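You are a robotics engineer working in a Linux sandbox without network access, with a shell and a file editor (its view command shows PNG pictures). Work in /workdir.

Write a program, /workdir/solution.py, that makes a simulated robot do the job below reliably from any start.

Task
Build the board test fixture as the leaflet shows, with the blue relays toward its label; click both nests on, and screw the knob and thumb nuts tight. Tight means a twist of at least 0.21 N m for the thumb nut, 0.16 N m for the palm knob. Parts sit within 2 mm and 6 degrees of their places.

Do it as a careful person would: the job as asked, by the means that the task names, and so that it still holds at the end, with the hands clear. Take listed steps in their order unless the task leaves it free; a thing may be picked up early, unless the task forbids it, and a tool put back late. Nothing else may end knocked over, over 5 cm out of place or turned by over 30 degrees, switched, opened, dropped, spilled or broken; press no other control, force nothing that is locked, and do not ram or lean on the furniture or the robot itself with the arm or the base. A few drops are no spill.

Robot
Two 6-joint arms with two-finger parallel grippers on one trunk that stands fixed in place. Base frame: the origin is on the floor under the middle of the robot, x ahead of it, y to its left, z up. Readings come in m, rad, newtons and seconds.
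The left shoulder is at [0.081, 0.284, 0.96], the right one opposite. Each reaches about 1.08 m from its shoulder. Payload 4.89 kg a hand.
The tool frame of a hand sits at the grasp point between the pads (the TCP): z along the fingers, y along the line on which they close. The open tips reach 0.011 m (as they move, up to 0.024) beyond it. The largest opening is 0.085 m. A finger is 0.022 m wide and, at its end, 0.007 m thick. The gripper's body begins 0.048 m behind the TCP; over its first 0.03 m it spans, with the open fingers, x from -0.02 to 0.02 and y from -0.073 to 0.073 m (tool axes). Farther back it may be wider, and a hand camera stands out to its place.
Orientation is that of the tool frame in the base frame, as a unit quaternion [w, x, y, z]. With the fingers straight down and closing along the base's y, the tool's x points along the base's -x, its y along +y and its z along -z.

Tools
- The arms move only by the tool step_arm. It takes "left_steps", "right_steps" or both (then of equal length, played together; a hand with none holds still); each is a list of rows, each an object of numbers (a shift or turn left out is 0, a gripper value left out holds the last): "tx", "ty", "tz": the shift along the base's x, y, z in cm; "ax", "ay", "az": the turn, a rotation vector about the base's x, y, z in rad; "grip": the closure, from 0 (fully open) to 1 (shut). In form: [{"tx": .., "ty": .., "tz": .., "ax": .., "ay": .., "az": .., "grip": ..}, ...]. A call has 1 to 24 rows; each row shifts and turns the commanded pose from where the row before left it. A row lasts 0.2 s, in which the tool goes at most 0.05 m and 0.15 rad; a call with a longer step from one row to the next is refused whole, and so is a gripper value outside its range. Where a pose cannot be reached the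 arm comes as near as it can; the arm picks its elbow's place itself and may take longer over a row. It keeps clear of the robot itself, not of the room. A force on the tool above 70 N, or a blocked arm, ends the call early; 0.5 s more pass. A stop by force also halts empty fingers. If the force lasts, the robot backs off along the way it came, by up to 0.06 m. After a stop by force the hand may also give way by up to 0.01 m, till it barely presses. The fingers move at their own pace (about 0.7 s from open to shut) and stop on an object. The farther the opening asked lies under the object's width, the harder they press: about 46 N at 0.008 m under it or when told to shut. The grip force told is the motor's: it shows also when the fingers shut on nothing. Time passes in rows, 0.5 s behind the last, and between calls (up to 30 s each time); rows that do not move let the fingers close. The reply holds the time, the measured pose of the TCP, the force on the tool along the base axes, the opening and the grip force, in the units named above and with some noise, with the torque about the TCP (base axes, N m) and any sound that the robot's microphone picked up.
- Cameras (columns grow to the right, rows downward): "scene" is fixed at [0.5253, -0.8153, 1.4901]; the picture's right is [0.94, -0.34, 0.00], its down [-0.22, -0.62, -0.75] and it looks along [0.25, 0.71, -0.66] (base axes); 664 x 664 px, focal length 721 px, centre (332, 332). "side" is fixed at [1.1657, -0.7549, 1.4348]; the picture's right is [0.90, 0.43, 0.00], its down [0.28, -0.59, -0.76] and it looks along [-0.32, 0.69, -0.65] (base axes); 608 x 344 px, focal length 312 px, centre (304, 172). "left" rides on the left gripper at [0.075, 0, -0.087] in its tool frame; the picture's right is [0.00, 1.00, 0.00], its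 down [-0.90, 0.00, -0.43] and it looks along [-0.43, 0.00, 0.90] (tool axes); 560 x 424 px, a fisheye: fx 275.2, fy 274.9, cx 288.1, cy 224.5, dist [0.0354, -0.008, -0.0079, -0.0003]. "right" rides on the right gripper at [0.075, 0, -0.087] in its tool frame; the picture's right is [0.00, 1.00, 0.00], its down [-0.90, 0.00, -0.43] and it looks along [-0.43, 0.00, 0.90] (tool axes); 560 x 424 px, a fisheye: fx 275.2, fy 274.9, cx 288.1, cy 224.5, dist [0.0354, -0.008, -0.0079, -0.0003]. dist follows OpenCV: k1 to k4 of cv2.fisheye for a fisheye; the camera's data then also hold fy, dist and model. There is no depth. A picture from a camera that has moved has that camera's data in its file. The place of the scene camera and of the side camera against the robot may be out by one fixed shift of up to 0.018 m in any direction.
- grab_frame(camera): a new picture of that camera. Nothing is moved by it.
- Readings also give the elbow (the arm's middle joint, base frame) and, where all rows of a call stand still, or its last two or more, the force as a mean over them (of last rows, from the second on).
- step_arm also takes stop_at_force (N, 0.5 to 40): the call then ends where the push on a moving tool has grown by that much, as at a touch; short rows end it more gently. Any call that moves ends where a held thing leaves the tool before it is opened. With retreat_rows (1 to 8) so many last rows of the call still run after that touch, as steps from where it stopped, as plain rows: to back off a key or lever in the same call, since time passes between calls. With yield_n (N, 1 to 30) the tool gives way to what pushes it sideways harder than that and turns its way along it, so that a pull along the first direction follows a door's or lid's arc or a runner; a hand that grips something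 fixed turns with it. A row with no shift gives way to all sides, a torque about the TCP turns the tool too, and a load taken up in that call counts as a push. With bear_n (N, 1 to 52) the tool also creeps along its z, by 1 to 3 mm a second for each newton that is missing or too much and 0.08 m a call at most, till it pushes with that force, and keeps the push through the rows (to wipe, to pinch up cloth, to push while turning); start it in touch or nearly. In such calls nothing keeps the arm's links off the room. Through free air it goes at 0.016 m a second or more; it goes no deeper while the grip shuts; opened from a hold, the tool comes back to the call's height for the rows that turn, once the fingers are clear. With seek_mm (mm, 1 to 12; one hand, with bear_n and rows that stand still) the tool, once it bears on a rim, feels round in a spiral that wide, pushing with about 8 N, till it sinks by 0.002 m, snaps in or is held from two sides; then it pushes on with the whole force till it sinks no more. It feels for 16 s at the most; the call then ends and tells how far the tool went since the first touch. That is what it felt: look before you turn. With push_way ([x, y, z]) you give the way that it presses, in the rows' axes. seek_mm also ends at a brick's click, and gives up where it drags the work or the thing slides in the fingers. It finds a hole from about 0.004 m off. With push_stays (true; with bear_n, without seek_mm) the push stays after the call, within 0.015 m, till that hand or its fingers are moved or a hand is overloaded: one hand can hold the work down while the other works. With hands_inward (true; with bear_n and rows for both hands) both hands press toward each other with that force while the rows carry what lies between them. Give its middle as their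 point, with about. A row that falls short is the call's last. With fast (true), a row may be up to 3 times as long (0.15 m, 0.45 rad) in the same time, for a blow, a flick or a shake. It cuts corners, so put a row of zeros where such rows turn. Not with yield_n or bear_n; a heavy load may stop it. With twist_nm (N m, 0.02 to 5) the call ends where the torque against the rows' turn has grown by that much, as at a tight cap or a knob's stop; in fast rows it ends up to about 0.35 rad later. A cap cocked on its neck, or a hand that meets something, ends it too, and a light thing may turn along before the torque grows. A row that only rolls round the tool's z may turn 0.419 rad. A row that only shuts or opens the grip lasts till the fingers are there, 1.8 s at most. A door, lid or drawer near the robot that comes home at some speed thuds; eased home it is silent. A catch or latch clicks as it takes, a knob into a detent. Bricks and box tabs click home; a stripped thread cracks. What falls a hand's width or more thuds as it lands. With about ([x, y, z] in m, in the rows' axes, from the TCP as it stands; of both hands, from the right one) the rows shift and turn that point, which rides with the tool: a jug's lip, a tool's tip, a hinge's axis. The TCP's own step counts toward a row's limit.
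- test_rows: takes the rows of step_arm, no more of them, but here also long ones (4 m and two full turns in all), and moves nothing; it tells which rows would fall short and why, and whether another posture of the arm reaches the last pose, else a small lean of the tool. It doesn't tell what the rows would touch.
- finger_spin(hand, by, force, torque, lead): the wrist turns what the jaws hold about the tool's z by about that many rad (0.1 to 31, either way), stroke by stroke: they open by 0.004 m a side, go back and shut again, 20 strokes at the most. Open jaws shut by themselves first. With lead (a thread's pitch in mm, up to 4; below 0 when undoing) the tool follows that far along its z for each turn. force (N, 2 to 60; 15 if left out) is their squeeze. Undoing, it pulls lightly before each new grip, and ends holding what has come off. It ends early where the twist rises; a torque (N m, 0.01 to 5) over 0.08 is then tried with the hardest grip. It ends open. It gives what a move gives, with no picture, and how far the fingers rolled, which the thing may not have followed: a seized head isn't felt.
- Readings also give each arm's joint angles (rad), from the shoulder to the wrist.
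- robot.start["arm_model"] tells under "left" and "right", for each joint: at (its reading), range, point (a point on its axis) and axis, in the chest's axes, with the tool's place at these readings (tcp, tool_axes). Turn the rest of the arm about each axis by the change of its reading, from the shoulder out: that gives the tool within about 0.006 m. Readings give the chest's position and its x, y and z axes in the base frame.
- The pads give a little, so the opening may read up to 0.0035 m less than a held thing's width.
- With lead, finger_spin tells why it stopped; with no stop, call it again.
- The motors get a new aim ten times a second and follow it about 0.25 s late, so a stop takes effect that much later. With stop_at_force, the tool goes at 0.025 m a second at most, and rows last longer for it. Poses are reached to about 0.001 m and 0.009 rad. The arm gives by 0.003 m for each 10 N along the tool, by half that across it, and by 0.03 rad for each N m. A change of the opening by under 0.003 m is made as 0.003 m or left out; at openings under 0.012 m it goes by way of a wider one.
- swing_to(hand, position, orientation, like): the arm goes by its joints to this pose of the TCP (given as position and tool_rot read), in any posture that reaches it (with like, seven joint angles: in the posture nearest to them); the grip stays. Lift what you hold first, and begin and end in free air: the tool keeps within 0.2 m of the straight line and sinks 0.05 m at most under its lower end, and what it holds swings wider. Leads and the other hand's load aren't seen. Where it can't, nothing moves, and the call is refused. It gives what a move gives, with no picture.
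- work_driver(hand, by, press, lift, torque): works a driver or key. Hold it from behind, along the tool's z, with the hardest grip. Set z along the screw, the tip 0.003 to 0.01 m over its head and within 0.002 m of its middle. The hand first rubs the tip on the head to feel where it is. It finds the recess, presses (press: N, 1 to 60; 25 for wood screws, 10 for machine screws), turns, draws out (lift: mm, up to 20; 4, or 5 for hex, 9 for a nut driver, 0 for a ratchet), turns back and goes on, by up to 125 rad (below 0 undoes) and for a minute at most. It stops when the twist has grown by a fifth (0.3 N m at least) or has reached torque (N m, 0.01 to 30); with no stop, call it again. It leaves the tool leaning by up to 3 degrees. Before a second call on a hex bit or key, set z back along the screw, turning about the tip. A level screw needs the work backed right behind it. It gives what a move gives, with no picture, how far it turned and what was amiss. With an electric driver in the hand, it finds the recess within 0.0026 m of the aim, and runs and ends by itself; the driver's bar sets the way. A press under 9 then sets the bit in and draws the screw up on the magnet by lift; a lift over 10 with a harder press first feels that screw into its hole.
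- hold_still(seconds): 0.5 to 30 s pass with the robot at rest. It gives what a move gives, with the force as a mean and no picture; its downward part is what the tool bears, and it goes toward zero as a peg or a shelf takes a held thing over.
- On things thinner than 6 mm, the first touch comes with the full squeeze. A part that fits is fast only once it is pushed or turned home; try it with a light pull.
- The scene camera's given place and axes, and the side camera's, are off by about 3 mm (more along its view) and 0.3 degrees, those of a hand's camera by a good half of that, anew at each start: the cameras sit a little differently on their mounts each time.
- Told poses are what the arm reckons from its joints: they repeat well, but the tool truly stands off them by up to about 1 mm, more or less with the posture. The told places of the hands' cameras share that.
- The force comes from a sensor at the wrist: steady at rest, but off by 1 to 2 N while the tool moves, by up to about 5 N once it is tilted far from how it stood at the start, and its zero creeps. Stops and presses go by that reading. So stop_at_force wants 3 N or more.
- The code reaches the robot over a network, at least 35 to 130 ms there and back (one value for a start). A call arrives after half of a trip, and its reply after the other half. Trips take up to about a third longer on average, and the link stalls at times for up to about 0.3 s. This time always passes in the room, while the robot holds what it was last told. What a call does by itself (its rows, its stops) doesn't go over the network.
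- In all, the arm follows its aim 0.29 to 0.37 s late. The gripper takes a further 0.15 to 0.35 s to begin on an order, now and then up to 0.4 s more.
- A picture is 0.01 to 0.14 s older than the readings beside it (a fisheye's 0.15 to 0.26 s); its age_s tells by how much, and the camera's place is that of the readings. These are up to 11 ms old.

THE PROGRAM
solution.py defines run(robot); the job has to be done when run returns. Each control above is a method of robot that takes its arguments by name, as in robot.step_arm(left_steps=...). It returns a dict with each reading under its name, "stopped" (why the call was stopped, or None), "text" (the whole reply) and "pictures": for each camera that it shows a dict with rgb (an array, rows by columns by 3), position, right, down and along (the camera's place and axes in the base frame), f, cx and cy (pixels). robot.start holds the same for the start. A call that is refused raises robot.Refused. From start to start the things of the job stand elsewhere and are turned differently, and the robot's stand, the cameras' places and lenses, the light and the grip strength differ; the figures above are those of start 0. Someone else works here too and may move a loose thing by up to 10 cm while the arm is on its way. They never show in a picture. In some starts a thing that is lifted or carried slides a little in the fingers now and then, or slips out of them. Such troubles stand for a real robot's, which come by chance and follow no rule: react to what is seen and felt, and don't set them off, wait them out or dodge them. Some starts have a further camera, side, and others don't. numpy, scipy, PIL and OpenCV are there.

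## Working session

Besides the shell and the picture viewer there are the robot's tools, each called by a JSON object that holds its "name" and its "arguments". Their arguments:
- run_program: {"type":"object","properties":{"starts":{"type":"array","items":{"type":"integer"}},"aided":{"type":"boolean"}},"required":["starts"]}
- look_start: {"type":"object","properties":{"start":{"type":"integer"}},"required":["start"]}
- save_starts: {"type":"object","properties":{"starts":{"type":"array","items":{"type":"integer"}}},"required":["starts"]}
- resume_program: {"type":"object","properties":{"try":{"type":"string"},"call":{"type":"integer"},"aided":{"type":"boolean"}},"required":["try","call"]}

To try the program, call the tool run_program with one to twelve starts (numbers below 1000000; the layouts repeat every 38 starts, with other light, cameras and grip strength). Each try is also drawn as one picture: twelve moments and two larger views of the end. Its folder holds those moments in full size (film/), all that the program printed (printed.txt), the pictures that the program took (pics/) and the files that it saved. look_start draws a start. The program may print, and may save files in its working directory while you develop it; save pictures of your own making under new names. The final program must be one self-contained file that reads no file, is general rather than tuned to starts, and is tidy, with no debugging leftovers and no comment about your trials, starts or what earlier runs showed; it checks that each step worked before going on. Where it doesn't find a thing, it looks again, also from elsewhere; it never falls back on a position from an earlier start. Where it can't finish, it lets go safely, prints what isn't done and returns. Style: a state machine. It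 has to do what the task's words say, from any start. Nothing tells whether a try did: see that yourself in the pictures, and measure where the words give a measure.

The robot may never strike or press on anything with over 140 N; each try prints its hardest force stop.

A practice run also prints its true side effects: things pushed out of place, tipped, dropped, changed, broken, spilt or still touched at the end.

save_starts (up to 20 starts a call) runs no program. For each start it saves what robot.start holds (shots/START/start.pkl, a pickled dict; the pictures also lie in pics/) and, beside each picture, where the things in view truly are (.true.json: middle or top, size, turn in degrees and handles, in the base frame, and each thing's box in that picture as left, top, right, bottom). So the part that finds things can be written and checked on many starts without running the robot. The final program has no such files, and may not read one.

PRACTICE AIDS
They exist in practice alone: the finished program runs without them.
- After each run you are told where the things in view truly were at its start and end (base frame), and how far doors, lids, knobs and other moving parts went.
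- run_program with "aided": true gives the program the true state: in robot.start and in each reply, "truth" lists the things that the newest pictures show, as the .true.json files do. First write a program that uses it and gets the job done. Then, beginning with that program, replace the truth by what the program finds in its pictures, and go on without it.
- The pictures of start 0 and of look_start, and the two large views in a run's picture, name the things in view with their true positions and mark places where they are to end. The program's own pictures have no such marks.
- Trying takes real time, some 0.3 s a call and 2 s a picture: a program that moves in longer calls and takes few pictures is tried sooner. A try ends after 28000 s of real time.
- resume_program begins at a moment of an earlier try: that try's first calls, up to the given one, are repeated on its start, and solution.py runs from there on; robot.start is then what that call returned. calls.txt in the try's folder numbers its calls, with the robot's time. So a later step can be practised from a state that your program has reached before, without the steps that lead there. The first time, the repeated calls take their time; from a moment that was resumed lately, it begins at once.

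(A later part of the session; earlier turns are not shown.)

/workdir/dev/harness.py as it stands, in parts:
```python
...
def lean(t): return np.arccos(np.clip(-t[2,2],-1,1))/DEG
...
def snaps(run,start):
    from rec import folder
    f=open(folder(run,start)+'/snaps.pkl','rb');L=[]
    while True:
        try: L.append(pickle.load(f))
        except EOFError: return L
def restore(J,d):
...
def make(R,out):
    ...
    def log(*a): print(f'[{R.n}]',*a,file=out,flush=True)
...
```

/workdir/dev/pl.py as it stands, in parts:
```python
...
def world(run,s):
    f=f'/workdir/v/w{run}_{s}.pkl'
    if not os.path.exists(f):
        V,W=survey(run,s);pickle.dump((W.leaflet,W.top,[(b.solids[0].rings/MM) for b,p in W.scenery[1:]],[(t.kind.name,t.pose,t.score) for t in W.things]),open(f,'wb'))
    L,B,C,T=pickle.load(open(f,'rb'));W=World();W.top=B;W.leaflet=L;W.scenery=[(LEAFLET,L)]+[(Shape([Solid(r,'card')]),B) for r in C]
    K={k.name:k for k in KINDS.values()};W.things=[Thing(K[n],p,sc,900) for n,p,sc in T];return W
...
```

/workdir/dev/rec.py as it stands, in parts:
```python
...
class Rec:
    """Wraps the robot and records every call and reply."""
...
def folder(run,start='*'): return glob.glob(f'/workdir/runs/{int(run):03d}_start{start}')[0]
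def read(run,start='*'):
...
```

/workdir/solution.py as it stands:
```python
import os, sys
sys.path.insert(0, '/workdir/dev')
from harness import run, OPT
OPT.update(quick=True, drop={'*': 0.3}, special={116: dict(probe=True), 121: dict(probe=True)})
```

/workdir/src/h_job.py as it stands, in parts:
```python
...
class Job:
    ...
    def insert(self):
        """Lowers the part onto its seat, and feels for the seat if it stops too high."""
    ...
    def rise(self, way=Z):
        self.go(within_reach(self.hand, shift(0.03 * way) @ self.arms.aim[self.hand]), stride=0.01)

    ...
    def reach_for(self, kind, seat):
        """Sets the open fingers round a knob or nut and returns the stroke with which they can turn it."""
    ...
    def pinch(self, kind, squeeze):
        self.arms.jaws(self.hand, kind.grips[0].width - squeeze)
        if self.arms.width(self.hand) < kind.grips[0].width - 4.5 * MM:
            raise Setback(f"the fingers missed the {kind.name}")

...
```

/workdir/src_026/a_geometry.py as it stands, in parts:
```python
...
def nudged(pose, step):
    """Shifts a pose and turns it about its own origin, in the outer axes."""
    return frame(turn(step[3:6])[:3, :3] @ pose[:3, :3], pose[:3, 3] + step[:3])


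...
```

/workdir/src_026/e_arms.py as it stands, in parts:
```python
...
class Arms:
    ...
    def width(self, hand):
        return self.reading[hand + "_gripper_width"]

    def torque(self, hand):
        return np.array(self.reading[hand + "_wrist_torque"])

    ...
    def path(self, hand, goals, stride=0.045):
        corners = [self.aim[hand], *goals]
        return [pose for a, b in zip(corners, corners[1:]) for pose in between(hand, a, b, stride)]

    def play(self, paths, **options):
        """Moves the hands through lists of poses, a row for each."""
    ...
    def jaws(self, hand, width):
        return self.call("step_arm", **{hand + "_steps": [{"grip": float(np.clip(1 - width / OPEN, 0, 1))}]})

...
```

```bash
cd /workdir && cat > dev/nt.py <<'E'
import sys;sys.path.insert(0,'/workdir/dev')
from rec import read
import numpy as np
from scipy.spatial.transform import Rotation as Ro
run,st=sys.argv[1].split(':');L=read(run,st)
for i in range(int(sys.argv[2]),min(len(L),int(sys.argv[3])+1)):
    n,k,r=L[i]
    if n=='grab_frame': print(i,'pic',[t for t in r.get('truth',[]) if 'nut' in t['name']]);continue
    h=k.get('hand') or ('left' if 'left_steps' in k else 'right');S=k.get(h+'_steps',[{}])
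    a=-sum(s.get('az',0) for s in S);R=Ro.from_quat(np.roll(r[h+'_tool_rot'],-1)).as_matrix()
    T=[t for t in r.get('truth',[]) if 'nut' in t['name']]
    print(i,h[0],f"{a:.2f}{'!' if r['stopped'] else ' '} hd{np.degrees(np.arctan2(R[1,0],R[0,0])):.1f} w{r[h+'_gripper_width']*1e3:.1f} g{r[h+'_grasp_force']:.0f}",np.round(np.array(r[h+'_position'])*1e3,1).tolist(),np.round(r[h+'_wrist_force'],0).astype(int).tolist(),np.round(r[h+'_wrist_torque'],2).tolist(),r.get('heard') or '',[(t['centre'],t.get('turn'),t.get('tilt')) for t in T] if len(sys.argv)>4 else '')
E
python3 dev/nt.py 27:116 636 654 t; python3 dev/nt.py 27:116 700 718; python3 dev/nt.py 27:116 660 660;python3 dev/nt.py 27:116 723 723; python3 dev/nt.py 27:116 604 604
```

```text
636 pic [{'name': 'thumb nut', 'centre': [0.782, -0.002, 0.836], 'size': [0.028, 0.028, 0.015], 'yaw': -81.0, 'tilt': 0, 'foot_top_z': [0.829, 0.844]}]
637 l -0.00  hd-49.7 w35.5 g0 [734.3, -141.4, 856.8] [0, 0, 0] [-0.1, 0.05, -0.01]  [([0.782, -0.002, 0.836], None, 0)]
638 l 0.00  hd-49.7 w26.1 g45 [734.0, -141.7, 857.0] [0, 0, 0] [-0.04, 0.04, -0.01]  [([0.782, -0.002, 0.836], None, 0)]
639 l 0.07  hd-53.4 w26.1 g45 [734.0, -141.7, 857.0] [0, 0, 0] [-0.07, 0.05, 0.03]  [([0.782, -0.002, 0.836], None, 0)]
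640 l 0.07  hd-57.5 w26.1 g45 [734.0, -141.7, 857.0] [-2, -1, 0] [-0.11, 0.03, 0.06]  [([0.782, -0.002, 0.836], None, 0)]
641 l 0.07  hd-61.7 w26.1 g45 [734.0, -141.7, 857.0] [-2, -1, 0] [-0.08, 0.02, 0.05]  [([0.782, -0.002, 0.836], None, 0)]
642 l 0.07  hd-65.7 w26.1 g45 [734.0, -141.7, 857.0] [-5, 1, 0] [-0.27, 0.17, 0.04]  [([0.782, -0.002, 0.836], None, 0)]
643 l 0.07  hd-69.6 w26.1 g45 [734.1, -141.8, 856.9] [-4, 1, 1] [-0.25, 0.21, 0.06]  [([0.782, -0.002, 0.836], None, 0)]
644 l 0.07  hd-73.5 w26.1 g45 [734.1, -141.8, 856.9] [-5, 2, 2] [-0.26, 0.12, 0.06]  [([0.782, -0.002, 0.836], None, 0)]
645 l 1.40  hd-153.8 w26.1 g45 [734.1, -141.8, 856.7] [-3, -1, 0] [0.11, 0.24, 0.07]  [([0.782, -0.002, 0.836], None, 0)]
646 l 1.40  hd126.0 w26.1 g45 [734.1, -141.7, 856.4] [-4, 2, 0] [-0.15, 0.09, 0.07]  [([0.782, -0.002, 0.836], None, 0)]
647 l 1.40! hd52.0 w25.7 g44 [734.2, -141.9, 856.0] [-1, 1, 0] [-0.23, 0.02, -0.15]  [([0.782, -0.002, 0.836], None, 0)]
648 l 0.04  hd50.6 w25.7 g45 [734.2, -141.9, 856.0] [0, 1, 0] [-0.1, 0.01, 0.08]  [([0.782, -0.002, 0.836], None, 0)]
649 l 0.08  hd45.9 w25.7 g45 [734.2, -141.9, 856.0] [-2, -1, -1] [-0.1, -0.08, 0.13]  [([0.782, -0.002, 0.836], None, 0)]
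650 l 0.07  hd41.9 w25.7 g45 [734.2, -141.9, 856.0] [-2, -2, 0] [-0.24, 0.19, 0.13]  [([0.782, -0.002, 0.836], None, 0)]
651 l 0.07  hd38.1 w25.7 g46 [734.1, -141.9, 856.0] [0, -3, -2] [0.14, 0.19, 0.13]  [([0.782, -0.002, 0.836], None, 0)]
652 l 0.07  hd34.6 w26.1 g46 [734.3, -141.6, 856.0] [-1, -2, -2] [0.01, 0.05, 0.73]  [([0.782, -0.002, 0.836], None, 0)]
653 l 0.00  hd33.4 w35.9 g0 [734.8, -141.5, 858.3] [0, 0, -1] [-0.09, 0.02, 0.02]  [([0.782, -0.002, 0.836], None, 0)]
654 l 0.00  hd33.4 w35.9 g0 [734.6, -141.8, 888.3] [0, 0, -1] [-0.09, 0.02, -0.03]  [([0.782, -0.002, 0.836], None, 0)]
700 pic [{'name': 'thumb nut', 'centre': [0.782, -0.002, 0.836], 'size': [0.028, 0.028, 0.015], 'yaw': -81.0, 'tilt': 0, 'foot_top_z': [0.829, 0.844]}]
701 r -0.00  hd-9.4 w35.9 g0 [735.0, -141.5, 857.1] [1, -2, -1] [0.21, 0.1, -0.02]  
702 r 2.80  hd-169.6 w35.9 g0 [734.5, -141.5, 856.6] [1, -1, 0] [0.14, 0.13, -0.03]  
703 r 0.00  hd-169.6 w28.1 g44 [734.4, -141.1, 856.3] [1, 0, 0] [0.07, 0.23, -0.04]  
704 r -0.04  hd-167.7 w28.1 g44 [734.4, -141.1, 856.3] [-1, 0, 0] [-0.12, -0.06, -0.13]  
705 r -0.05  hd-164.8 w28.1 g44 [734.4, -141.1, 856.3] [-1, 0, 0] [0.0, -0.11, -0.11]  
706 r -0.05  hd-162.1 w28.1 g44 [734.4, -141.1, 856.3] [-5, -1, 0] [-0.15, -0.04, -0.09]  
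707 r -0.05  hd-159.6 w28.1 g44 [734.4, -141.1, 856.3] [-5, -1, 1] [-0.11, -0.08, -0.1]  
708 r -0.05  hd-156.6 w28.1 g44 [734.5, -141.1, 856.3] [-4, -1, 0] [-0.05, 0.18, -0.14]  
709 r -0.04  hd-154.3 w28.1 g44 [734.5, -141.1, 856.3] [-4, -1, -1] [0.03, 0.12, -0.17]  
710 r -0.05  hd-151.8 w28.1 g44 [734.4, -141.0, 856.3] [-4, -1, 0] [-0.09, 0.08, -0.11]  
711 r -0.05  hd-149.1 w28.1 g44 [734.4, -141.0, 856.3] [-4, -1, -1] [-0.02, 0.1, -0.1]  
712 r -0.05  hd-146.6 w28.1 g44 [734.5, -141.0, 856.3] [-6, 1, 0] [-0.09, 0.09, -0.16]  
713 r -0.05  hd-143.9 w28.1 g44 [734.4, -141.0, 856.3] [-6, 0, -1] [-0.1, 0.08, -0.17]  
714 r -0.04  hd-141.4 w28.1 g44 [734.4, -141.1, 856.3] [-6, 0, -1] [-0.09, -0.06, -0.1]  
715 r -0.04  hd-138.7 w28.1 g44 [734.4, -141.0, 856.3] [-6, 1, 0] [-0.1, -0.03, -0.08]  
716 r -0.04  hd-136.2 w28.1 g44 [734.4, -141.0, 856.4] [-6, 1, 0] [-0.1, 0.02, -0.07]  
717 r -0.04  hd-133.6 w28.1 g44 [734.5, -141.0, 856.4] [-9, 2, -1] [0.14, -0.04, -0.09]  
718 r 0.00  hd-133.5 w36.7 g0 [734.4, -141.0, 856.4] [0, -1, -1] [0.16, 0.06, 0.0]  
660 pic [{'name': 'thumb nut', 'centre': [0.782, -0.002, 0.836], 'size': [0.028, 0.028, 0.015], 'yaw': -81.0, 'tilt': 0, 'foot_top_z': [0.829, 0.844]}]
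723 pic [{'name': 'thumb nut', 'centre': [0.782, -0.002, 0.836], 'size': [0.028, 0.028, 0.015], 'yaw': -81.0, 'tilt': 0, 'foot_top_z': [0.829, 0.844]}]
604 pic [{'name': 'thumb nut', 'centre': [0.782, -0.002, 0.837], 'size': [0.028, 0.028, 0.015], 'yaw': 133.0, 'tilt': 0, 'foot_top_z': [0.829, 0.844]}]
```

```bash
cd /workdir && cat src/b2_parts.py src/b3_kinds.py
```

```text
# ---------------------------------------------------------------- the parts' shapes, in mm

POSTS = ((74, 0), (-74, 0))
PEGS = ((31, 0), (-31, 0))
WINDOWS = ((26, 0), (-26, 0))
CORNERS = ((52, 19), (52, -19), (-52, 19), (-52, -19))

BASE = Shape([box("slate", 190, 100, 3, 17), box("white", 110, 11, 17, 17.2, (0, -41)),
              *(lathe("metal", [(17, 10), (84, 10), (85, 8.4)], at) for at in POSTS),
              *(lathe("metal", [(85, 7.4), (103, 7.4)], at) for at in POSTS),
              *(lathe("brass", [(17, 8), (20, 8)], at) for at in PEGS),
              *(lathe("brass", [(20, 4), (26, 3)], at, 8) for at in PEGS)],
             [circle(6.5, 17, at) for at in CORNERS])
BOARD = Shape([box("green", 76, 44, 0, 1.6), box("orange", 40, 9, 1.6, 12, (0, 15.5)),
               *(box("blue", 15, 19.4, 1.6, 16.6, (x, -9)) for x in (10, -10))],
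              [circle(4.6, 1.6, at) for at in PEGS])
PILLAR = Shape([lathe("brass", [(7, 13.86), (33, 13.86)], sides=6),
                lathe("brass", [(0, 3.8), (2, 6), (7, 6)], sides=12),
                lathe("brass", [(33, 6), (38, 6), (40, 3.8)], sides=12)])
PROBE_PLATE = Shape([box("orange", 170, 58, 0, 8)],
                    [*(circle(10.6, 8, at) for at in POSTS), *(circle(6.7, 8, at) for at in CORNERS),
                     *(rectangle(14.4, 20.4, 8, at) for at in WINDOWS)])
BLOCK = Shape([box("beige", 20, 28, 10, 17), box("beige", 14, 20, 0, 10)])
NEST = Shape(hollow_box("blue", 40, 54, 0, 8, 20.7, 28.8) + hollow_box("blue", 40, 54, 8, 10.7, 25.7, 45.7))
SLEEVE = Shape([lathe("red", [(0, 20), (30, 20)])], [circle(10.6, 30)])
PRESS_PLATE = Shape([box("metal", 170, 40, 0, 8), lathe("metal", [(8, 6), (19, 6)])],
                    [*(circle(10.6, 8, at) for at in POSTS), *(circle(7.4, 8, at) for at in WINDOWS)])
PIN = Shape([lathe("white", [(22, 14), (31.1, 14), (32, 12.2)]), lathe("white", [(0, 4), (5, 7), (22, 7)], sides=12)])
KNOB = Shape([lathe("green", [(19, 30), (28.4, 30), (31.4, 22), (32.4, 10)], sides=12),
              lathe("green", [(0, 15), (19, 15)])])
NUT = Shape([lathe("black", [(4.5, 28), (14.6, 28)], sides=12), lathe("black", [(0, 16), (4.5, 16)])],
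            [circle(8.4, 14.6)])

RACK = Shape([box("cream", 200, 100, 0, 19)])
TRAY = Shape([box("cream", 150, 252, 0, 5.5, (0, -94)), box("cream", 48, 24, 5.5, 16, (0, -181.5)),
              *(box("cream", 10, 154, 5.5, 20, (x, -45)) for x in (42, -42))])
LEAFLET = Shape([Solid([rectangle(420, 180, 0, (0, 90)), rectangle(420, 6, 258, (0, 152))], "print")])


# ---------------------------------------------------------------- what is known of each kind of thing

ROUND = 24


class Grip:
    """Two opposite faces of a part, and how far below their middle the finger tips go; given in mm."""

    def __init__(self, middle, axis, width, breadth, height, depth):
        self.middle, self.axis, self.width, self.depth = np.multiply(middle, MM), axis, width * MM, depth * MM
        steps = np.linspace(-0.5, 0.5, 9) * MM
        up = Y if axis is Z else Z
        self.face = self.middle + grid(steps * breadth, steps * height) @ [np.cross(axis, up), up]


@dataclass(eq=False)
class Kind:
    """A kind of thing and its seats in the base's axes, in mm.

    Counted up from its seat, a part meets it at lead_in, stands at rest until it is pushed or
    turned home, and may be let go at drop to slide the remaining way.
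    """
    name: str
    shape: Shape
    paints: tuple
    symmetry: int
    places: tuple = ((0, 0),)
    level: float = 0
    lead_in: float = 0
    rest: float = 0
    drop: float = 0
    grips: tuple = ()
    reversible: bool = False
    clicks: bool = False
    twist: float = 0

    def seats(self):
        return [shift(np.array([*place, self.level]) * MM) for place in self.places]

    def spins(self):
        return [turn(Z * 2 * np.pi * k / self.symmetry) for k in range(self.symmetry)]

    def ends(self, pose):
        """A pose and, if either end may be up, the same with the ends swapped."""
        swapped = pose @ shift(self.shape.middle) @ turn(Y * np.pi) @ shift(-self.shape.middle)
        return [end for end in (pose, swapped) if end[2, 2] > -0.3] if self.reversible else [pose]

    def seated(self, seat, pose):
        """Whether a pose is on a seat, or as near to it as such a part stands before it is driven home."""
        shifts, turns = np.array([(2, 2, 2 + 1.5 * self.rest), (6, 6, 181 if self.symmetry == ROUND else 8)])
        return (np.abs(gap(seat, pose)) < np.r_[shifts * MM, turns * DEG]).all()

    @property
    def long(self):
        return bool(self.grips) and self.shape.radius > 0.06

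    def attitudes(self):
        """The ways in which such a thing may lie, upright ones first."""
        if not self.grips:
            tips = [0 * X]
        elif self.long:
            tips = [0 * X, 30 * X, 60 * X, 85 * X, 25 * Y]
        elif self.symmetry == ROUND:
            tips = [Y * angle for angle in (0, 25, 60, 90, 110, 180)[:4 if self.reversible else 6]]
        else:
            tips = [angle * axis for angle in (35, 80, 140) for axis in (X, Y, -X, -Y)[:4 // self.symmetry]]
            tips = [0 * X, 180 * X, *tips]
        return [turn(Z * yaw * DEG) @ turn(tip * DEG) for tip in tips
                for yaw in range(0, 360 if tip.sum() % 180 else 360 // self.symmetry, 15)]


def plate_grips(width):
    return (*(Grip((x, 0, 4), Y, width, 16, 8, 8) for x in (0, 20, -20, 42, -42)),
            *(Grip((x, width / 2 - 5, 4), Z, 8, 16, 10, 9) for x in (0, 42, -42)))


FIXTURE = Kind("base", BASE, ("slate", "white"), 1)
PARTS_RACK = Kind("rack", RACK, ("cream",), 2)
PLATE_TRAY = Kind("tray", TRAY, ("cream",), 1)
STEPS = (
    Kind("relay board", BOARD, ("green", "blue", "orange"), 1, level=20, lead_in=7,
         grips=(Grip((0, -8, 11), X, 35, 14, 11, 6.5), Grip((0, 0.65, 8), Y, 38.7, 16, 7, 4),
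                Grip((0, 0, 0.8), X, 76, 16, 1.6, 4))),
    Kind("pillar", PILLAR, ("brass",), ROUND, CORNERS, level=10, lead_in=7, reversible=True,
         grips=(Grip((0, 0, 26), Y, 13, 2, 14, 7.5), Grip((0, 0, 20), Z, 40, 4, 4, 9))),
    Kind("probe plate", PROBE_PLATE, ("orange",), 2, level=43, lead_in=60,
         grips=plate_grips(58)),
    Kind("probe block", BLOCK, ("beige",), 2, WINDOWS, level=41, lead_in=10, drop=3,
         grips=(Grip((0, 0, 14.5), X, 20, 12, 5, 3.5), Grip((0, 0, 14.5), Y, 28, 12, 5, 3.5),
                Grip((0, 0, 8.5), Z, 17, 12, 16, 9))),
    Kind("nest", NEST, ("blue",), 2, WINDOWS, level=51.3, lead_in=8, rest=1.8, clicks=True,
         grips=(Grip((0, 0, 6.5), Y, 54, 14, 8, 4.5), Grip((0, 0, 6.5), X, 40, 14, 8, 4.5),
                Grip((15, 0, 5.35), Z, 10.7, 8, 14, 9), Grip((0, 22, 5.35), Z, 10.7, 14, 8, 9))),
    Kind("sleeve", SLEEVE, ("red",), ROUND, POSTS, level=51, lead_in=52, drop=10, reversible=True,
         grips=(Grip((0, 0, 22), Y, 20, 2, 14, 8), Grip((0, 0, 15), Z, 30, 16, 16, 9))),
    Kind("press plate", PRESS_PLATE, ("metal",), 2, level=81, lead_in=22,
         grips=plate_grips(40)),
    Kind("presser pin", PIN, ("white",), ROUND, WINDOWS, level=67, lead_in=22, drop=10,
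         grips=(Grip((0, 0, 27.5), Y, 14, 2, 7, 4.5), Grip((0, 0, 16), Z, 32, 4, 4, 9))),
    Kind("palm knob", KNOB, ("green",), ROUND, level=89, lead_in=11, rest=6.5, twist=0.16,
         grips=(Grip((0, 0, 24), Y, 29.5, 4, 9, 7), Grip((0, 0, 16.2), Z, 32.4, 10, 10, 9))),
    Kind("thumb nut", NUT, ("black",), ROUND, POSTS, level=89, lead_in=14, rest=7.3, twist=0.21,
         grips=(Grip((0, 0, 10), Y, 27.5, 4, 9, 7), Grip((0, 0, 7.3), Z, 14.6, 14, 14, 9))),
)
KINDS = {kind.shape: kind for kind in (FIXTURE, PARTS_RACK, PLATE_TRAY, *STEPS)}
PLAINEST_FIRST = (PROBE_PLATE, PRESS_PLATE, RACK, TRAY, BOARD, NEST, KNOB, SLEEVE, BLOCK, PILLAR, NUT, PIN)
```

```bash
cd /workdir && cat > dev/tt.py <<'E'
import sys,re,glob;sys.path.insert(0,'/workdir/dev')
from rec import read,folder
def trace(L,a,b):
    o=[]
    for i in range(a,b+1):
        n,k,r=L[i]
        if n=='grab_frame': o=[];continue
        h=k.get('hand') or ('left' if 'left_steps' in k else 'right');S=k.get(h+'_steps',[{}])
        x=-sum(s.get('az',0) for s in S);t=round(r[h+'_wrist_torque'][2]*100)
        if 'grip' in S[0] and len(S)==1:
            w=r[h+'_gripper_width']*1e3
            if w<32:o.append(f"g{w:.1f}({t})")
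        elif x>.01: o.append(f"{t}" if x<.12 else f"[{x:.1f}{'!' if r['stopped'] else ''}]{t}")
    return o
for spec in sys.argv[2:]:
    run,st=spec.split(':');L=read(run,st);log=open(folder(run,st)+'/log.txt').read()
    for j,m in enumerate(re.finditer(r'\[(\d+)\]   tight (\w+ \w+) lean(\d+)',log)):
        n=int(m[1])
        if 'KBAb'[j%4] in sys.argv[1]:
            h='left' if 'left_steps' in L[n][1] else 'right'
            print(st,'KBAb'[j%4],'L'+m[3],f"z{L[n-1][2][h+'_position'][2]*1e3:.1f}",' '.join(trace(L,max(n-90,1),n)[-26:]))
E
ls runs | grep -E '^02[45]' | tr '\n' ' '; python3 dev/tt.py KBAb 25:76 25:82 25:87 25:88 25:95 25:98 25:102 25:103 25:109 25:113 25:143
```

```text
024_start104 024_start105 024_start107 024_start108 024_start110 024_start112 024_start81 024_start86 024_start91 024_start94 025_start102 025_start103 025_start106 025_start109 025_start113 025_start143 025_start76 025_start82 025_start87 025_start88 025_start95 025_start98 76 K L0 z869.6 g29.5(-1) [5.5]2 g29.3(-5) [5.5]2 g29.5(-1) [5.5]4 g29.5(-1) [5.5]1 g29.3(1) [3.8]0 g29.5(0) 2 1 3 3 3 2 [1.4]4 [1.4]3 [1.4]1 [1.0]1 g28.8(-1) [1.4!]-21 25 27 41
76 B L0 z855.7 3 1 1 4 [1.4]3 [1.4]7 [1.4!]-14 16 20 20 23 23 27 28 27 25 30 23 17 13 6 -3 28 27 36 38
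76 A L0 z855.9 g27.6(1) 8 7 4 8 7 4 [1.4!]-14 16 16 17 17 16 17 21 22 23 25 25 30 26 33 31 39
76 b L0 z855.4 g28.0(6) 27 19 13 6 3 58
82 K L0 z869.2 g29.6(-1) [5.5]-2 g29.3(-3) [5.5]2 g29.6(-1) [5.5]0 g29.6(0) [2.5]-3 g29.6(1) 0 2 1 1 2 1 [1.4]-2 [1.4]3 [1.4]1 [0.8]1 g29.3(0) [1.4]1 [1.4!]-23 22 26 27 49
82 B L0 z856.6 [1.4]1 [0.8]1 g27.3(0) [1.4]0 [1.4]-5 [1.4]3 [1.3]2 g26.1(0) [1.4!]-10 9 13 11 12 16 14 20 18 20 21 25 25 23 32 30 28 36
82 A L0 z855.3 g26.5(-4) 3 5 4 4 6 5 [1.4]6 [1.4!]-13 10 16 12 16 16 16 16 18 20 19 23 23 25 37
82 b L0 z856.2 g27.3(2) -13 17 64
87 K L0 z870.2 [5.5]0 g29.6(-3) [5.5]1 g29.6(-4) [5.5]0 g29.6(-2) [5.5]0 g29.1(-2) [4.2]0 g29.1(-3) 1 1 0 1 1 1 [1.4]0 [1.4]0 [1.4]0 [1.0]0 g29.6(-2) [1.4!]-22 23 29 29 61
87 B L0 z856.3 2 3 2 4 2 4 [1.4]4 [1.4]8 [1.4!]-14 18 20 22 22 20 21 18 13 -4 19 23 25 27 33 30 32 42
87 A L0 z855.7 g25.9(2) 6 5 7 5 6 5 [1.4!]-11 17 19 20 20 21 22 24 27 29 35 41
87 b L0 z856.7 g26.9(-11) 23 50
88 K L0 z869.9 [5.5]2 g29.5(1) [5.5]3 g28.8(2) [5.5]4 g30.1(0) [5.5]1 g29.2(-1) [3.4]3 g29.5(0) 3 4 3 3 3 4 [1.4]4 [1.4]3 [1.4]3 [1.0]3 g28.8(1) [1.4!]-20 22 29 30 51
88 B L0 z856.6 8 8 9 9 11 8 8 [1.4!]-15 21 12 19 25 20 25 24 19 22 29 30 20 22 11 -2 -10 16 37
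88 A L0 z855.6 g26.8(-7) 18 56
88 b L0 z855.1 g28.1(-1) 27 22 16 11 6 -7 25 56
95 K L0 z871.1 [5.5]0 g29.2(0) [5.5]1 g29.7(0) [5.5]2 g29.7(0) [5.5]2 g29.2(1) [2.1]3 g29.2(2) 2 4 2 4 3 1 [1.4]3 [1.4]3 [1.4]4 [1.0]4 g29.7(-1) [1.4]1 [1.4!]-26 24 30 64
95 B L0 z856.7 g27.5(-1) 5 4 3 6 4 3 [1.4]5 [1.4]6 [1.4!]-20 17 23 21 26 29 31 18 32 39 31 37 36 50
95 A L0 z857.1 0 g26.5(-5) 22 59
95 b L0 z856.5 g27.5(-6) 43
98 K L0 z870.8 g29.5(-4) [5.5]1 g28.8(-3) [5.5]1 g30.1(-2) [5.5]0 g29.2(-3) [5.5]1 g29.5(0) [2.9]0 g29.2(-4) 0 0 0 -1 1 0 [1.4]1 [1.4]-1 [1.4]-1 [1.0]0 g30.1(-3) [1.4]1 [1.4!]-25 18 28
98 B L0 z855.3 g27.5(-1) 9 11 12 12 13 14 [1.4!]-28 14 19 19 22 25 22 22 21 19 11 5 -6 10 27 31 29 38
98 A L0 z856.8 9 9 6 [1.4]8 [1.4]13 [1.4!]-1 19 20 24 23 21 23 22 23 28 25 30 23 g27.5(-3) 14 7 2 23 34 35 72
98 b L0 z856.1 g26.5(-4) 22 59
102 K L0 z868.9 g29.7(4) [5.5]3 g29.7(-2) [5.5]2 g29.3(0) [5.5]4 g29.7(1) [5.5]0 g28.8(1) [5.5]4 g29.9(-1) [5.5]2 g29.3(-2) [5.5!]-4 g29.9(0) 14 18 24 27 29 30 40
102 B L0 z855.3 g26.0(0) 4 5 3 5 5 5 [1.4]5 [1.4]11 [1.4!]-18 12 24 25 25 27 36 28 28 30 33 31 31 35 42
102 A L0 z855.4 g27.5(5) 32 31 36 44
102 b L0 z855.3 g27.5(-4) 40
103 K L0 z869.5 [5.5]2 g29.2(-1) [5.5]3 g29.6(-2) [5.5]2 g29.6(1) [5.5]3 g29.2(1) [4.2]3 g29.2(0) -1 2 2 3 1 2 [1.4]3 [1.4]2 [1.4]2 [1.0]2 g29.6(0) [1.4!]-21 23 30 29 63
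103 B L0 z856.3 g28.0(0) 2 2 3 3 4 3 [1.4]11 [1.4!]-14 25 27 29 26 25 25 20 13 3 -3 28 35 37 39
103 A L0 z855.8 g26.0(2) 6 5 6 2 6 6 [1.4]11 [1.4!]-21 10 17 15 18 21 25 23 79
103 b L0 z856.1 g26.8(9) 45
109 K L0 z869.3 g29.6(0) [0.8]2 g29.6(-1) 4 2 1 3 1 3 [1.4]2 [1.4]3 [1.4]2 [1.0]3 g28.7(-1) [1.4]4 [1.4]2 [1.4]3 [1.4]4 g29.6(0) [1.4]2 [1.4]4 [1.4!]-24 27 29 30 52
109 B L0 z858.0 [1.4]0 [1.4]1 [1.4]3 [1.0]6 g26.4(-7) [1.4!]-18 9 7 8 9 11 11 9 9 9 [1.4!]-24 19 18 17 20 23 24 26 27 33 37
109 A L0 z857.0 g28.1(-4) -1 4 2 2 3 2 [1.4]4 [1.4]5 [1.4]9 [0.8]12 g26.0(-3) [1.4!]-20 10 20 14 42
109 b L0 z856.9 g26.4(22) 56
113 K L0 z869.7 g29.6(-2) [5.5]2 g29.6(0) [5.5]2 g29.6(-2) [5.5]2 g29.2(1) [3.4]1 g29.9(0) 0 2 -1 0 -1 3 [1.4]3 [1.4]2 [1.4]-1 [0.8]1 g29.2(-3) [1.4!]-22 18 24 27 29 69
113 B L0 z856.0 g28.1(-2) 6 4 7 7 6 7 [1.4!]-17 13 15 5 0 9 18 18 20 22 22 24 23 29 31 32 29 35 41
113 A L0 z855.8 g26.9(-3) 5 2 7 9 4 8 [1.4!]-16 15 17 16 18 23 23 28 24 32 34 42
113 b L0 z856.6 g26.4(-24) 34 65
143 K L0 z869.5 [5.5]5 g29.2(-1) [5.5]6 g29.7(4) [5.5]6 g29.7(2) [0.8]5 g29.7(3) 5 4 6 5 4 6 [1.4]4 [1.4]4 [1.4]5 [0.8]6 g29.7(4) [1.4]6 [1.4]6 [1.4!]-19 27 34 27 63
143 B L0 z856.1 g26.7(7) 8 9 8 8 8 10 [1.4]9 [1.4]7 [1.4!]-4 13 20 22 23 28 29 25 27 31 36 39 42
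143 A L0 z855.8 g26.5(8) 9 9 11 9 10 11 [1.4]11 [1.4]14 [1.4]15 [1.0!]-4 67
143 b L0 z857.4 g28.1(1) 40
```

```bash
cd /workdir && sed -i "s/t.get('turn')/t.get('yaw')/" dev/nt.py && python3 dev/nt.py 27:116 604 630 t | cut -c1-150; python3 dev/nt.py 27:121 725 725; python3 dev/nt.py 27:121 726 727 t; cat dev/rec.py; python3 - <<'E'
import sys;sys.path.insert(0,'/workdir/dev')
from harness import *
for s in (116,121): print([(d['n'],d['state']) for d in snaps(27,s)][-8:])
E
```

```text
604 pic [{'name': 'thumb nut', 'centre': [0.782, -0.002, 0.837], 'size': [0.028, 0.028, 0.015], 'yaw': 133.0, 'tilt': 0, 'foot_top_z': [0.829, 0.844]}
605 r -0.00  hd5.3 w36.3 g0 [783.4, -0.8, 857.2] [1, -1, -1] [0.16, 0.1, 0.0]  [([0.782, -0.002, 0.837], 133.0, 0)]
606 r 0.00  hd5.3 w27.7 g42 [783.4, -1.2, 857.4] [1, -2, 0] [0.03, 0.12, -0.02]  [([0.782, -0.002, 0.837], 133.0, 0)]
607 r 0.07  hd1.7 w27.7 g42 [783.8, -1.2, 857.2] [0, -5, 0] [-0.05, -0.03, 0.02]  [([0.782, -0.002, 0.837], 130.0, 0)]
608 r 0.07  hd-2.1 w27.7 g42 [783.8, -1.3, 857.2] [0, -5, 2] [-0.09, 0.19, 0.03]  [([0.782, -0.002, 0.837], 126.0, 0)]
609 r 0.07  hd-6.5 w27.7 g42 [783.8, -1.4, 857.2] [2, -7, 2] [-0.21, 0.1, 0.02]  [([0.782, -0.002, 0.837], 121.0, 0)]
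610 r 0.07  hd-10.6 w27.7 g42 [783.9, -1.5, 857.2] [0, -8, 4] [-0.33, 0.15, 0.04]  [([0.782, -0.002, 0.837], 117.0, 0)]
611 r 0.07  hd-14.4 w27.7 g42 [783.8, -1.6, 857.2] [2, -10, 3] [-0.33, 0.23, 0.04]  [([0.782, -0.002, 0.837], 113.0, 0)]
612 r 0.07  hd-18.6 w27.7 g42 [783.7, -1.7, 857.1] [1, -14, 2] [-0.14, 0.08, 0.03]  [([0.782, -0.002, 0.837], 109.0, 0)]
613 r 1.40  hd-98.9 w27.7 g42 [781.8, -2.3, 857.0] [-6, -17, 4] [-0.1, 0.33, 0.03]  [([0.782, -0.002, 0.836], 28.0, 0)]
614 r 1.40! hd-137.4 w26.1 g45 [783.3, 0.3, 856.7] [1, -2, -1] [0.1, 0.02, -0.15]  [([0.782, -0.002, 0.836], -24.0, 0)]
615 r 0.09  hd-142.1 w26.1 g45 [783.4, 0.1, 856.7] [1, 0, -1] [-0.09, -0.09, 0.12]  [([0.782, -0.002, 0.836], -29.0, 0)]
616 r 0.08  hd-146.5 w26.1 g45 [783.5, -0.1, 856.7] [1, 0, 0] [-0.28, 0.04, 0.14]  [([0.782, -0.002, 0.836], -33.0, 0)]
617 r 0.07  hd-150.6 w26.1 g45 [783.6, -0.2, 856.7] [0, 0, 0] [-0.04, -0.24, 0.14]  [([0.782, -0.002, 0.836], -37.0, 0)]
618 r 0.07  hd-155.0 w26.1 g45 [783.4, -0.5, 856.9] [1, 0, -3] [-0.17, 0.07, 0.14]  [([0.782, -0.002, 0.836], -41.0, 0)]
619 r 0.07  hd-158.4 w26.1 g45 [783.4, -0.6, 856.9] [1, 0, -3] [-0.23, 0.07, 0.18]  [([0.782, -0.002, 0.836], -45.0, 0)]
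620 r 0.07  hd-163.0 w26.1 g45 [783.4, -0.7, 856.9] [1, 0, -4] [-0.09, 0.13, 0.18]  [([0.782, -0.002, 0.836], -49.0, 0)]
621 r 0.07  hd-166.9 w26.1 g45 [783.4, -0.8, 856.9] [1, 1, -3] [-0.21, 0.23, 0.22]  [([0.782, -0.002, 0.836], -53.0, 0)]
622 r 0.07  hd-171.1 w26.1 g45 [783.4, -0.9, 856.9] [4, -1, -3] [-0.18, 0.16, 0.28]  [([0.782, -0.002, 0.836], -57.0, 0)]
623 r 0.07  hd-174.7 w26.1 g45 [783.5, -1.0, 856.9] [2, -4, -4] [0.0, -0.04, 0.27]  [([0.782, -0.002, 0.836], -61.0, 0)]
624 r 0.07  hd-178.9 w26.1 g45 [783.6, -1.1, 857.0] [0, -6, -5] [0.28, -0.1, 0.27]  [([0.782, -0.002, 0.836], -65.0, 0)]
625 r 0.07  hd177.0 w26.1 g45 [783.5, -1.1, 857.0] [1, -6, -5] [0.31, 0.0, 0.29]  [([0.782, -0.002, 0.836], -69.0, 0)]
626 r 0.07  hd172.8 w26.1 g45 [783.5, -1.2, 857.0] [3, -6, -6] [0.18, -0.12, 0.34]  [([0.782, -0.002, 0.836], -73.0, 0)]
627 r 0.07  hd169.2 w26.1 g46 [783.6, -1.3, 857.0] [2, -7, -3] [0.18, 0.1, 0.32]  [([0.782, -0.002, 0.836], -77.0, 0)]
628 r 0.07  hd164.9 w26.1 g45 [783.6, -1.3, 857.0] [-3, -10, -1] [0.26, -0.08, 0.38]  [([0.782, -0.002, 0.836], -81.0, 0)]
629 r 0.00  hd164.4 w36.7 g0 [783.4, -1.5, 855.9] [0, -2, 0] [0.2, -0.06, -0.01]  [([0.782, -0.002, 0.836], -81.0, 0)]
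630 r 0.00  hd164.4 w36.7 g0 [782.9, 1.6, 888.5] [0, -2, -1] [0.22, 0.0, -0.03]  [([0.782, -0.002, 0.836], -81.0, 0)]
725 pic [{'name': 'thumb nut', 'centre': [0.856, -0.162, 0.836], 'size': [0.028, 0.028, 0.015], 'yaw': 82.0, 'tilt': 0, 'foot_top_z': [0.828, 0.843]}]
726 l -0.00  hd-37.7 w36.1 g0 [817.4, -19.0, 856.8] [0, -1, 2] [0.14, 0.04, 0.0]  [([0.856, -0.162, 0.836], 82.0, 0)]
727 l 0.00  hd-37.6 w26.0 g50 [817.4, -18.9, 857.0] [0, -1, 2] [0.14, 0.04, 0.01]  [([0.856, -0.162, 0.836], 82.0, 0)]
import pickle,time,glob,os,cv2
def slim(r): return {**r,'pictures':{c:{k:v for k,v in p.items() if k!='rgb'} for c,p in (r.get('pictures') or {}).items()}}
class Rec:
    """Wraps the robot and records every call and reply."""
    def __init__(s,robot): s._r=robot;s.start=robot.start;s.Refused=robot.Refused;s.f=open('rec.pkl','wb');s.n=0;s.truth=[];pickle.dump(('start',{},slim(robot.start)),s.f)
    def __getattr__(s,name):
        def call(**k):
            r=getattr(s._r,name)(**k);s.n+=1;s.truth=r.get('truth') or [];pickle.dump((name,k,slim(r)),s.f);s.f.flush();return r
        return call
class Pic(dict):
    def __missing__(s,k): return cv2.imread(s['file'])[...,::-1].copy()
def folder(run,start='*'): return glob.glob(f'/workdir/runs/{int(run):03d}_start{start}')[0]
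def read(run,start='*'):
    d=folder(run,start);f=open(d+'/rec.pkl','rb');L=[]
    files=iter(sorted([x for x in (glob.glob(d+'/pics/*.png') or glob.glob(d+'/keep/*.png')) if '/000_' not in x],key=lambda x:int(os.path.basename(x).split('_')[0])))
    while True:
        try: n,k,r=pickle.load(f)
        except Exception: return L
        if n=='grab_frame':
            c=k['camera']
            if 'rgb' not in r['pictures'][c]: r['pictures'][c]=Pic(r['pictures'][c],file=next(files,None))
        L.append((n,k,r))
[(554, 'carry'), (560, 'insert'), (562, 'release'), (564, 'screw'), (600, 'check'), (601, 'choose'), (601, 'tighten'), (669, 'withdraw')]
[(627, 'carry'), (633, 'insert'), (635, 'release'), (637, 'screw'), (670, 'check'), (671, 'choose'), (671, 'tighten'), (769, 'withdraw')]
```

```bash
cd /workdir && cat > dev/exp2.py <<'E'
from harness import *
def setup(robot,run,start,n):
    R=Rec(robot);J=make(R,open('log.txt','w'));d=[d for d in snaps(run,start) if d['n']==n][-1];restore(J,d);return R,J
class Turner:
    def __init__(s,R,J,i):
        s.R,s.J=R,J;s.kind,seat=J.world.fitted[i];S=J.reach_for(s.kind,seat);s.h=J.hand;s.name='KAB'[i]
        s.F=[nudged(a,gap(a,b)*x) for a,b in zip(S,S[1:]) for x in (0,.5)];s.at=0;s.grip=False;s.total=0;s.out=[]
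    def yaw(s):
        T=[t for t in s.R.truth if 'nut' in t['name']];B=[t for t in s.R.truth if 'base' in t['name']]
        return f"@{T[0]['yaw']:.0f}" if T and s.name=='B' else ''
    def goto(s,i):
        A=s.J.arms;A.jaws(s.h,s.kind.grips[0].width+9*MM);d=2 if i>s.at else -2
        A.play({s.h:[*s.F[s.at:i:d][1:],s.F[i],s.F[i]]});s.at=i;s.idle=A.torque(s.h)[2];s.J.pinch(s.kind,10*MM);s.grip=True
        s.out.append(f"g{A.width(s.h)*1e3:.1f}")
    def turn(s,step,most,until=lambda t:False):
        A=s.J.arms
        for k in range(most):
            if not s.grip or not 0<=s.at+step<len(s.F): s.goto(0 if step>0 else len(s.F)-1)
            d=1 if step>0 else -1;i=s.at+step
            A.play({s.h:[*[s.F[j] for j in range(s.at+2*d,i,2*d)],s.F[i],s.F[i]]});s.at=i;s.total+=step
            t=A.torque(s.h)[2]-s.idle;s.out.append(f"{t*100:.0f}{s.yaw()}"+(f"!{A.reading.get('heard')}" if A.reading.get('heard') else ''))
            if until(t): break
        P=[(t['name'][:5],t['centre'][2],t['tilt'],t['foot_top_z']) for t in s.R.truth if 'plate' in t['name']]
        s.J.log('TURN',s.name,step,'total',s.total,' '.join(s.out),f"w{A.width(s.h)*1e3:.1f}",P);s.out=[]
    def done(s):
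        s.J.arms.jaws(s.h,s.kind.grips[0].width+9*MM);s.J.rise()
def run1(robot):
    R,J=setup(robot,27,116,601)
    hard=lambda t:t>.55
    B=Turner(R,J,-1);B.turn(6,12,lambda t:t>.09);B.turn(1,50,hard);B.turn(-1,8);B.turn(-2,10);B.turn(-10,4);B.done()
    A=Turner(R,J,-2);A.turn(6,20,lambda t:t>.09);A.turn(1,60,hard);A.turn(-1,8);A.turn(-2,8);A.turn(1,40,hard);A.done()
    B=Turner(R,J,-1);B.turn(6,20,lambda t:t>.09);B.turn(1,70,hard);B.turn(-1,8);B.turn(1,20,hard);B.done()
    A=Turner(R,J,-2);A.turn(-1,14);A.done()
E
cat > solution.py <<'E'
import os, sys
sys.path.insert(0, '/workdir/dev')
from exp2 import run1 as run
E
sed -n 598,606p runs/027_start116/calls.txt | cut -c1-120
```

```text
598 1142.7 s step_arm
599 1144.0 s step_arm
600 1145.9 s step_arm
601 1146.1 s grab_frame
602 1147.7 s step_arm
603 1149.0 s step_arm
604 1149.2 s grab_frame
605 1151.6 s step_arm
606 1153.1 s step_arm
```

{"name": "resume_program", "arguments": {"try": "027_start116", "call": 601, "aided": true}}

```text
start 116: the program ran to its end; ended at 1579 s after 281 calls; force stops 0; side effects: none; picture: runs/028_start116/film.png
truly, at the start (base frame, m): fixture base middle [0.758, -0.072, 0.791], turned -109.0 degrees; relay board middle [0.548, -0.367, 0.753], turned -156.0 degrees; brass pillar middle [0.565, 0.285, 0.76], turned -174.0 degrees; brass pillar middle [0.624, 0.279, 0.751], turned -150.0 degrees; brass pillar middle [0.89, 0.136, 0.76], turned -60.0 degrees; brass pillar middle [0.839, 0.358, 0.76], turned 51.0 degrees; probe plate middle [0.784, -0.31, 0.764], turned -96.0 degrees; press plate middle [0.694, -0.3, 0.769], turned -96.0 degrees; probe block middle [0.873, -0.023, 0.749], turned -52.0 degrees; spring sleeve middle [0.557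, 0.389, 0.755], turned 97.0 degrees; presser pin middle [0.87, 0.314, 0.756], turned -89.0 degrees; probe block middle [0.641, 0.165, 0.749], turned 144.0 degrees; spring sleeve middle [0.578, 0.085, 0.755], turned 152.0 degrees; presser pin middle [0.792, 0.084, 0.756], turned -179.0 degrees; board nest middle [0.625, 0.273, 0.745], turned -125.0 degrees; thumb nut middle [0.651, -0.457, 0.747], turned -36.0 degrees
truly, at the end (base frame, m): fixture base middle [0.759, -0.075, 0.791], turned -110.0 degrees; relay board middle [0.759, -0.076, 0.768], turned -110.0 degrees; brass pillar middle [0.759, -0.131, 0.77], turned -64.0 degrees; brass pillar middle [0.758, -0.02, 0.77], turned -35.0 degrees; brass pillar middle [0.724, -0.118, 0.77], turned -4.0 degrees; probe plate middle [0.759, -0.075, 0.787], turned -110.0 degrees; press plate middle [0.759, -0.076, 0.83], turned -109.0 degrees; probe block middle [0.75, -0.1, 0.79], turned 70.0 degrees; spring sleeve middle [0.734, -0.145, 0.806], turned 35.0 degrees; presser pin middle [0.75, -0.1, 0.823], turned -170.0 degrees; probe block middle [0.768, -0.05, 0.79], turned -109.0 degrees; spring sleeve middle [0.783, -0.006, 0.806], turned 148.0 degrees; presser pin middle [0.767, -0.051, 0.823], turned -177.0 degrees; board nest middle [0.767, -0.051, 0.797], turned -109.0 degrees; thumb nut middle [0.783, -0.006, 0.836], turned -65.0 degrees; board nest middle [0.75, -0.1, 0.797], turned 70.0 degrees
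```

```bash
cd /workdir && cat runs/028_start116/log.txt
```

```text
[3]   base [-0.3, 0.3, -0.0, 0.0, -0.0, 0.0]
[13] TURN B 6 total 36 g27.7 4@109 3@85 7@61 3@23 8@-1 17@-25 w26.1 [('probe', 0.787, 0, [0.783, 0.792]), ('press', 0.831, 0, [0.821, 0.841])]
[31] TURN B 1 total 54 16@-29 19@-33 16@-37 19@-41 20@-45 22@-49 24@-53 28@-57 32@-61 32@-65 32@-69 35@-73 37@-77 42@-81 46@-84 45@-88 46@-92 56@-96 w26.5 [('probe', 0.787, 1, [0.783, 0.792]), ('press', 0.831, 1, [0.821, 0.841])]
[39] TURN B -1 total 46 1@-95 -24@-93 -35@-88 -35@-84 -33@-80 -28@-77 -27@-72 -24@-69 w26.1 [('probe', 0.788, 0, [0.783, 0.792]), ('press', 0.831, 1, [0.821, 0.841])]
[49] TURN B -2 total 26 -23@-61 -16@-53 -14@-44 -13@-36 -9@-28 -7@-20 -6@-11 -7@-3 -3@5 -4@13 w26.1 [('probe', 0.788, 0, [0.783, 0.792]), ('press', 0.831, 0, [0.821, 0.841])]
[57] TURN B -10 total -14 3@53 -2@93 g27.3 0@66 0@99 w26.1 [('probe', 0.787, 0, [0.783, 0.791]), ('press', 0.83, 0, [0.821, 0.84])]
[65]   base [0.9, -1.4, -0.9, 0.1, 0.1, -0.4]
[81] TURN A 6 total 72 g26.1 0 3 3 0 3 3 2 1 4 7 9 56 w27.7 [('probe', 0.787, 0, [0.783, 0.791]), ('press', 0.831, 0, [0.821, 0.84])]
[94] TURN A 1 total 81 52 33 22 15 7 -2 1 g26.5 30 70 w26.5 [('probe', 0.787, 0, [0.783, 0.791]), ('press', 0.83, 0, [0.821, 0.84])]
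[106] TURN A -1 total 73 -1 -6 g26.1 -5 -4 -5 -4 -3 -3 w26.1 [('probe', 0.787, 0, [0.783, 0.791]), ('press', 0.83, 0, [0.821, 0.84])]
[114] TURN A -2 total 57 -4 -1 -2 0 -4 -1 -2 -3 w26.1 [('probe', 0.787, 0, [0.783, 0.791]), ('press', 0.83, 0, [0.821, 0.84])]
[158] TURN A 1 total 97 2 2 4 4 5 4 4 4 4 5 6 5 7 7 6 6 7 8 9 10 9 9 g27.3 8 9 9 11 9 11 11 12 12 13 13 8 12 12 12 13 14 12 w26.1 [('probe', 0.789, 1, [0.783, 0.795]), ('press', 0.832, 1, [0.821, 0.844])]
[166]   base [-0.8, -2.6, 0.4, 0.2, -0.1, 0.2]
[174] TURN B 6 total 24 g28.1 5@75 6@51 6@27 14@3 w28.1 [('probe', 0.787, 0, [0.783, 0.791]), ('press', 0.83, 0, [0.821, 0.84])]
[238] TURN B 1 total 84 14@-1 20@-5 19@-8 23@-12 13@-12 5@-12 -2@-12 15@-12 22@-15 21@-19 29@-22 33@-26 32@-30 35@-33 43@-37 36@-41 44@-44 52@-48 49@-52 40@-53 50@-54 41@-55 46@-56 40@-56 31@-57 25@-57 9@-57 13@-57 -11@-57 -2@-57 31@-57 49@-59 55@-62 44@-63 44@-64 51@-64 39@-65 29@-65 31@-65 24@-65 19@-65 7@-65 -9@-65 25@-65 53@-66 54@-67 45@-67 47@-68 42@-68 26@-68 25@-69 14@-69 0@-69 -7@-69 -17@-69 15@-69 55@-69 g26.9 -7@-69 21@-69 64@-70 w26.5 [('probe', 0.787, 0, [0.783, 0.791]), ('press', 0.83, 0, [0.821, 0.84])]
[250] TURN B -1 total 76 -17@-70 -44@-69 -43@-64 g26.9 21@-64 -27@-64 -36@-62 -40@-58 -36@-54 w26.1 [('probe', 0.787, 0, [0.783, 0.791]), ('press', 0.83, 0, [0.821, 0.84])]
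[254] TURN B 1 total 80 31@-54 46@-57 54@-61 62@-65 w26.5 [('probe', 0.787, 0, [0.783, 0.791]), ('press', 0.83, 0, [0.821, 0.84])]
[260]   base [0.0, -0.1, -0.0, -0.0, -0.0, -0.3]
[279] TURN A -1 total -14 g28.1 -6 -6 -7 -11 -7 -5 -5 -7 -7 -5 -7 -6 -5 -8 w28.1 [('probe', 0.787, 0, [0.783, 0.791]), ('press', 0.83, 0, [0.821, 0.84])]
```

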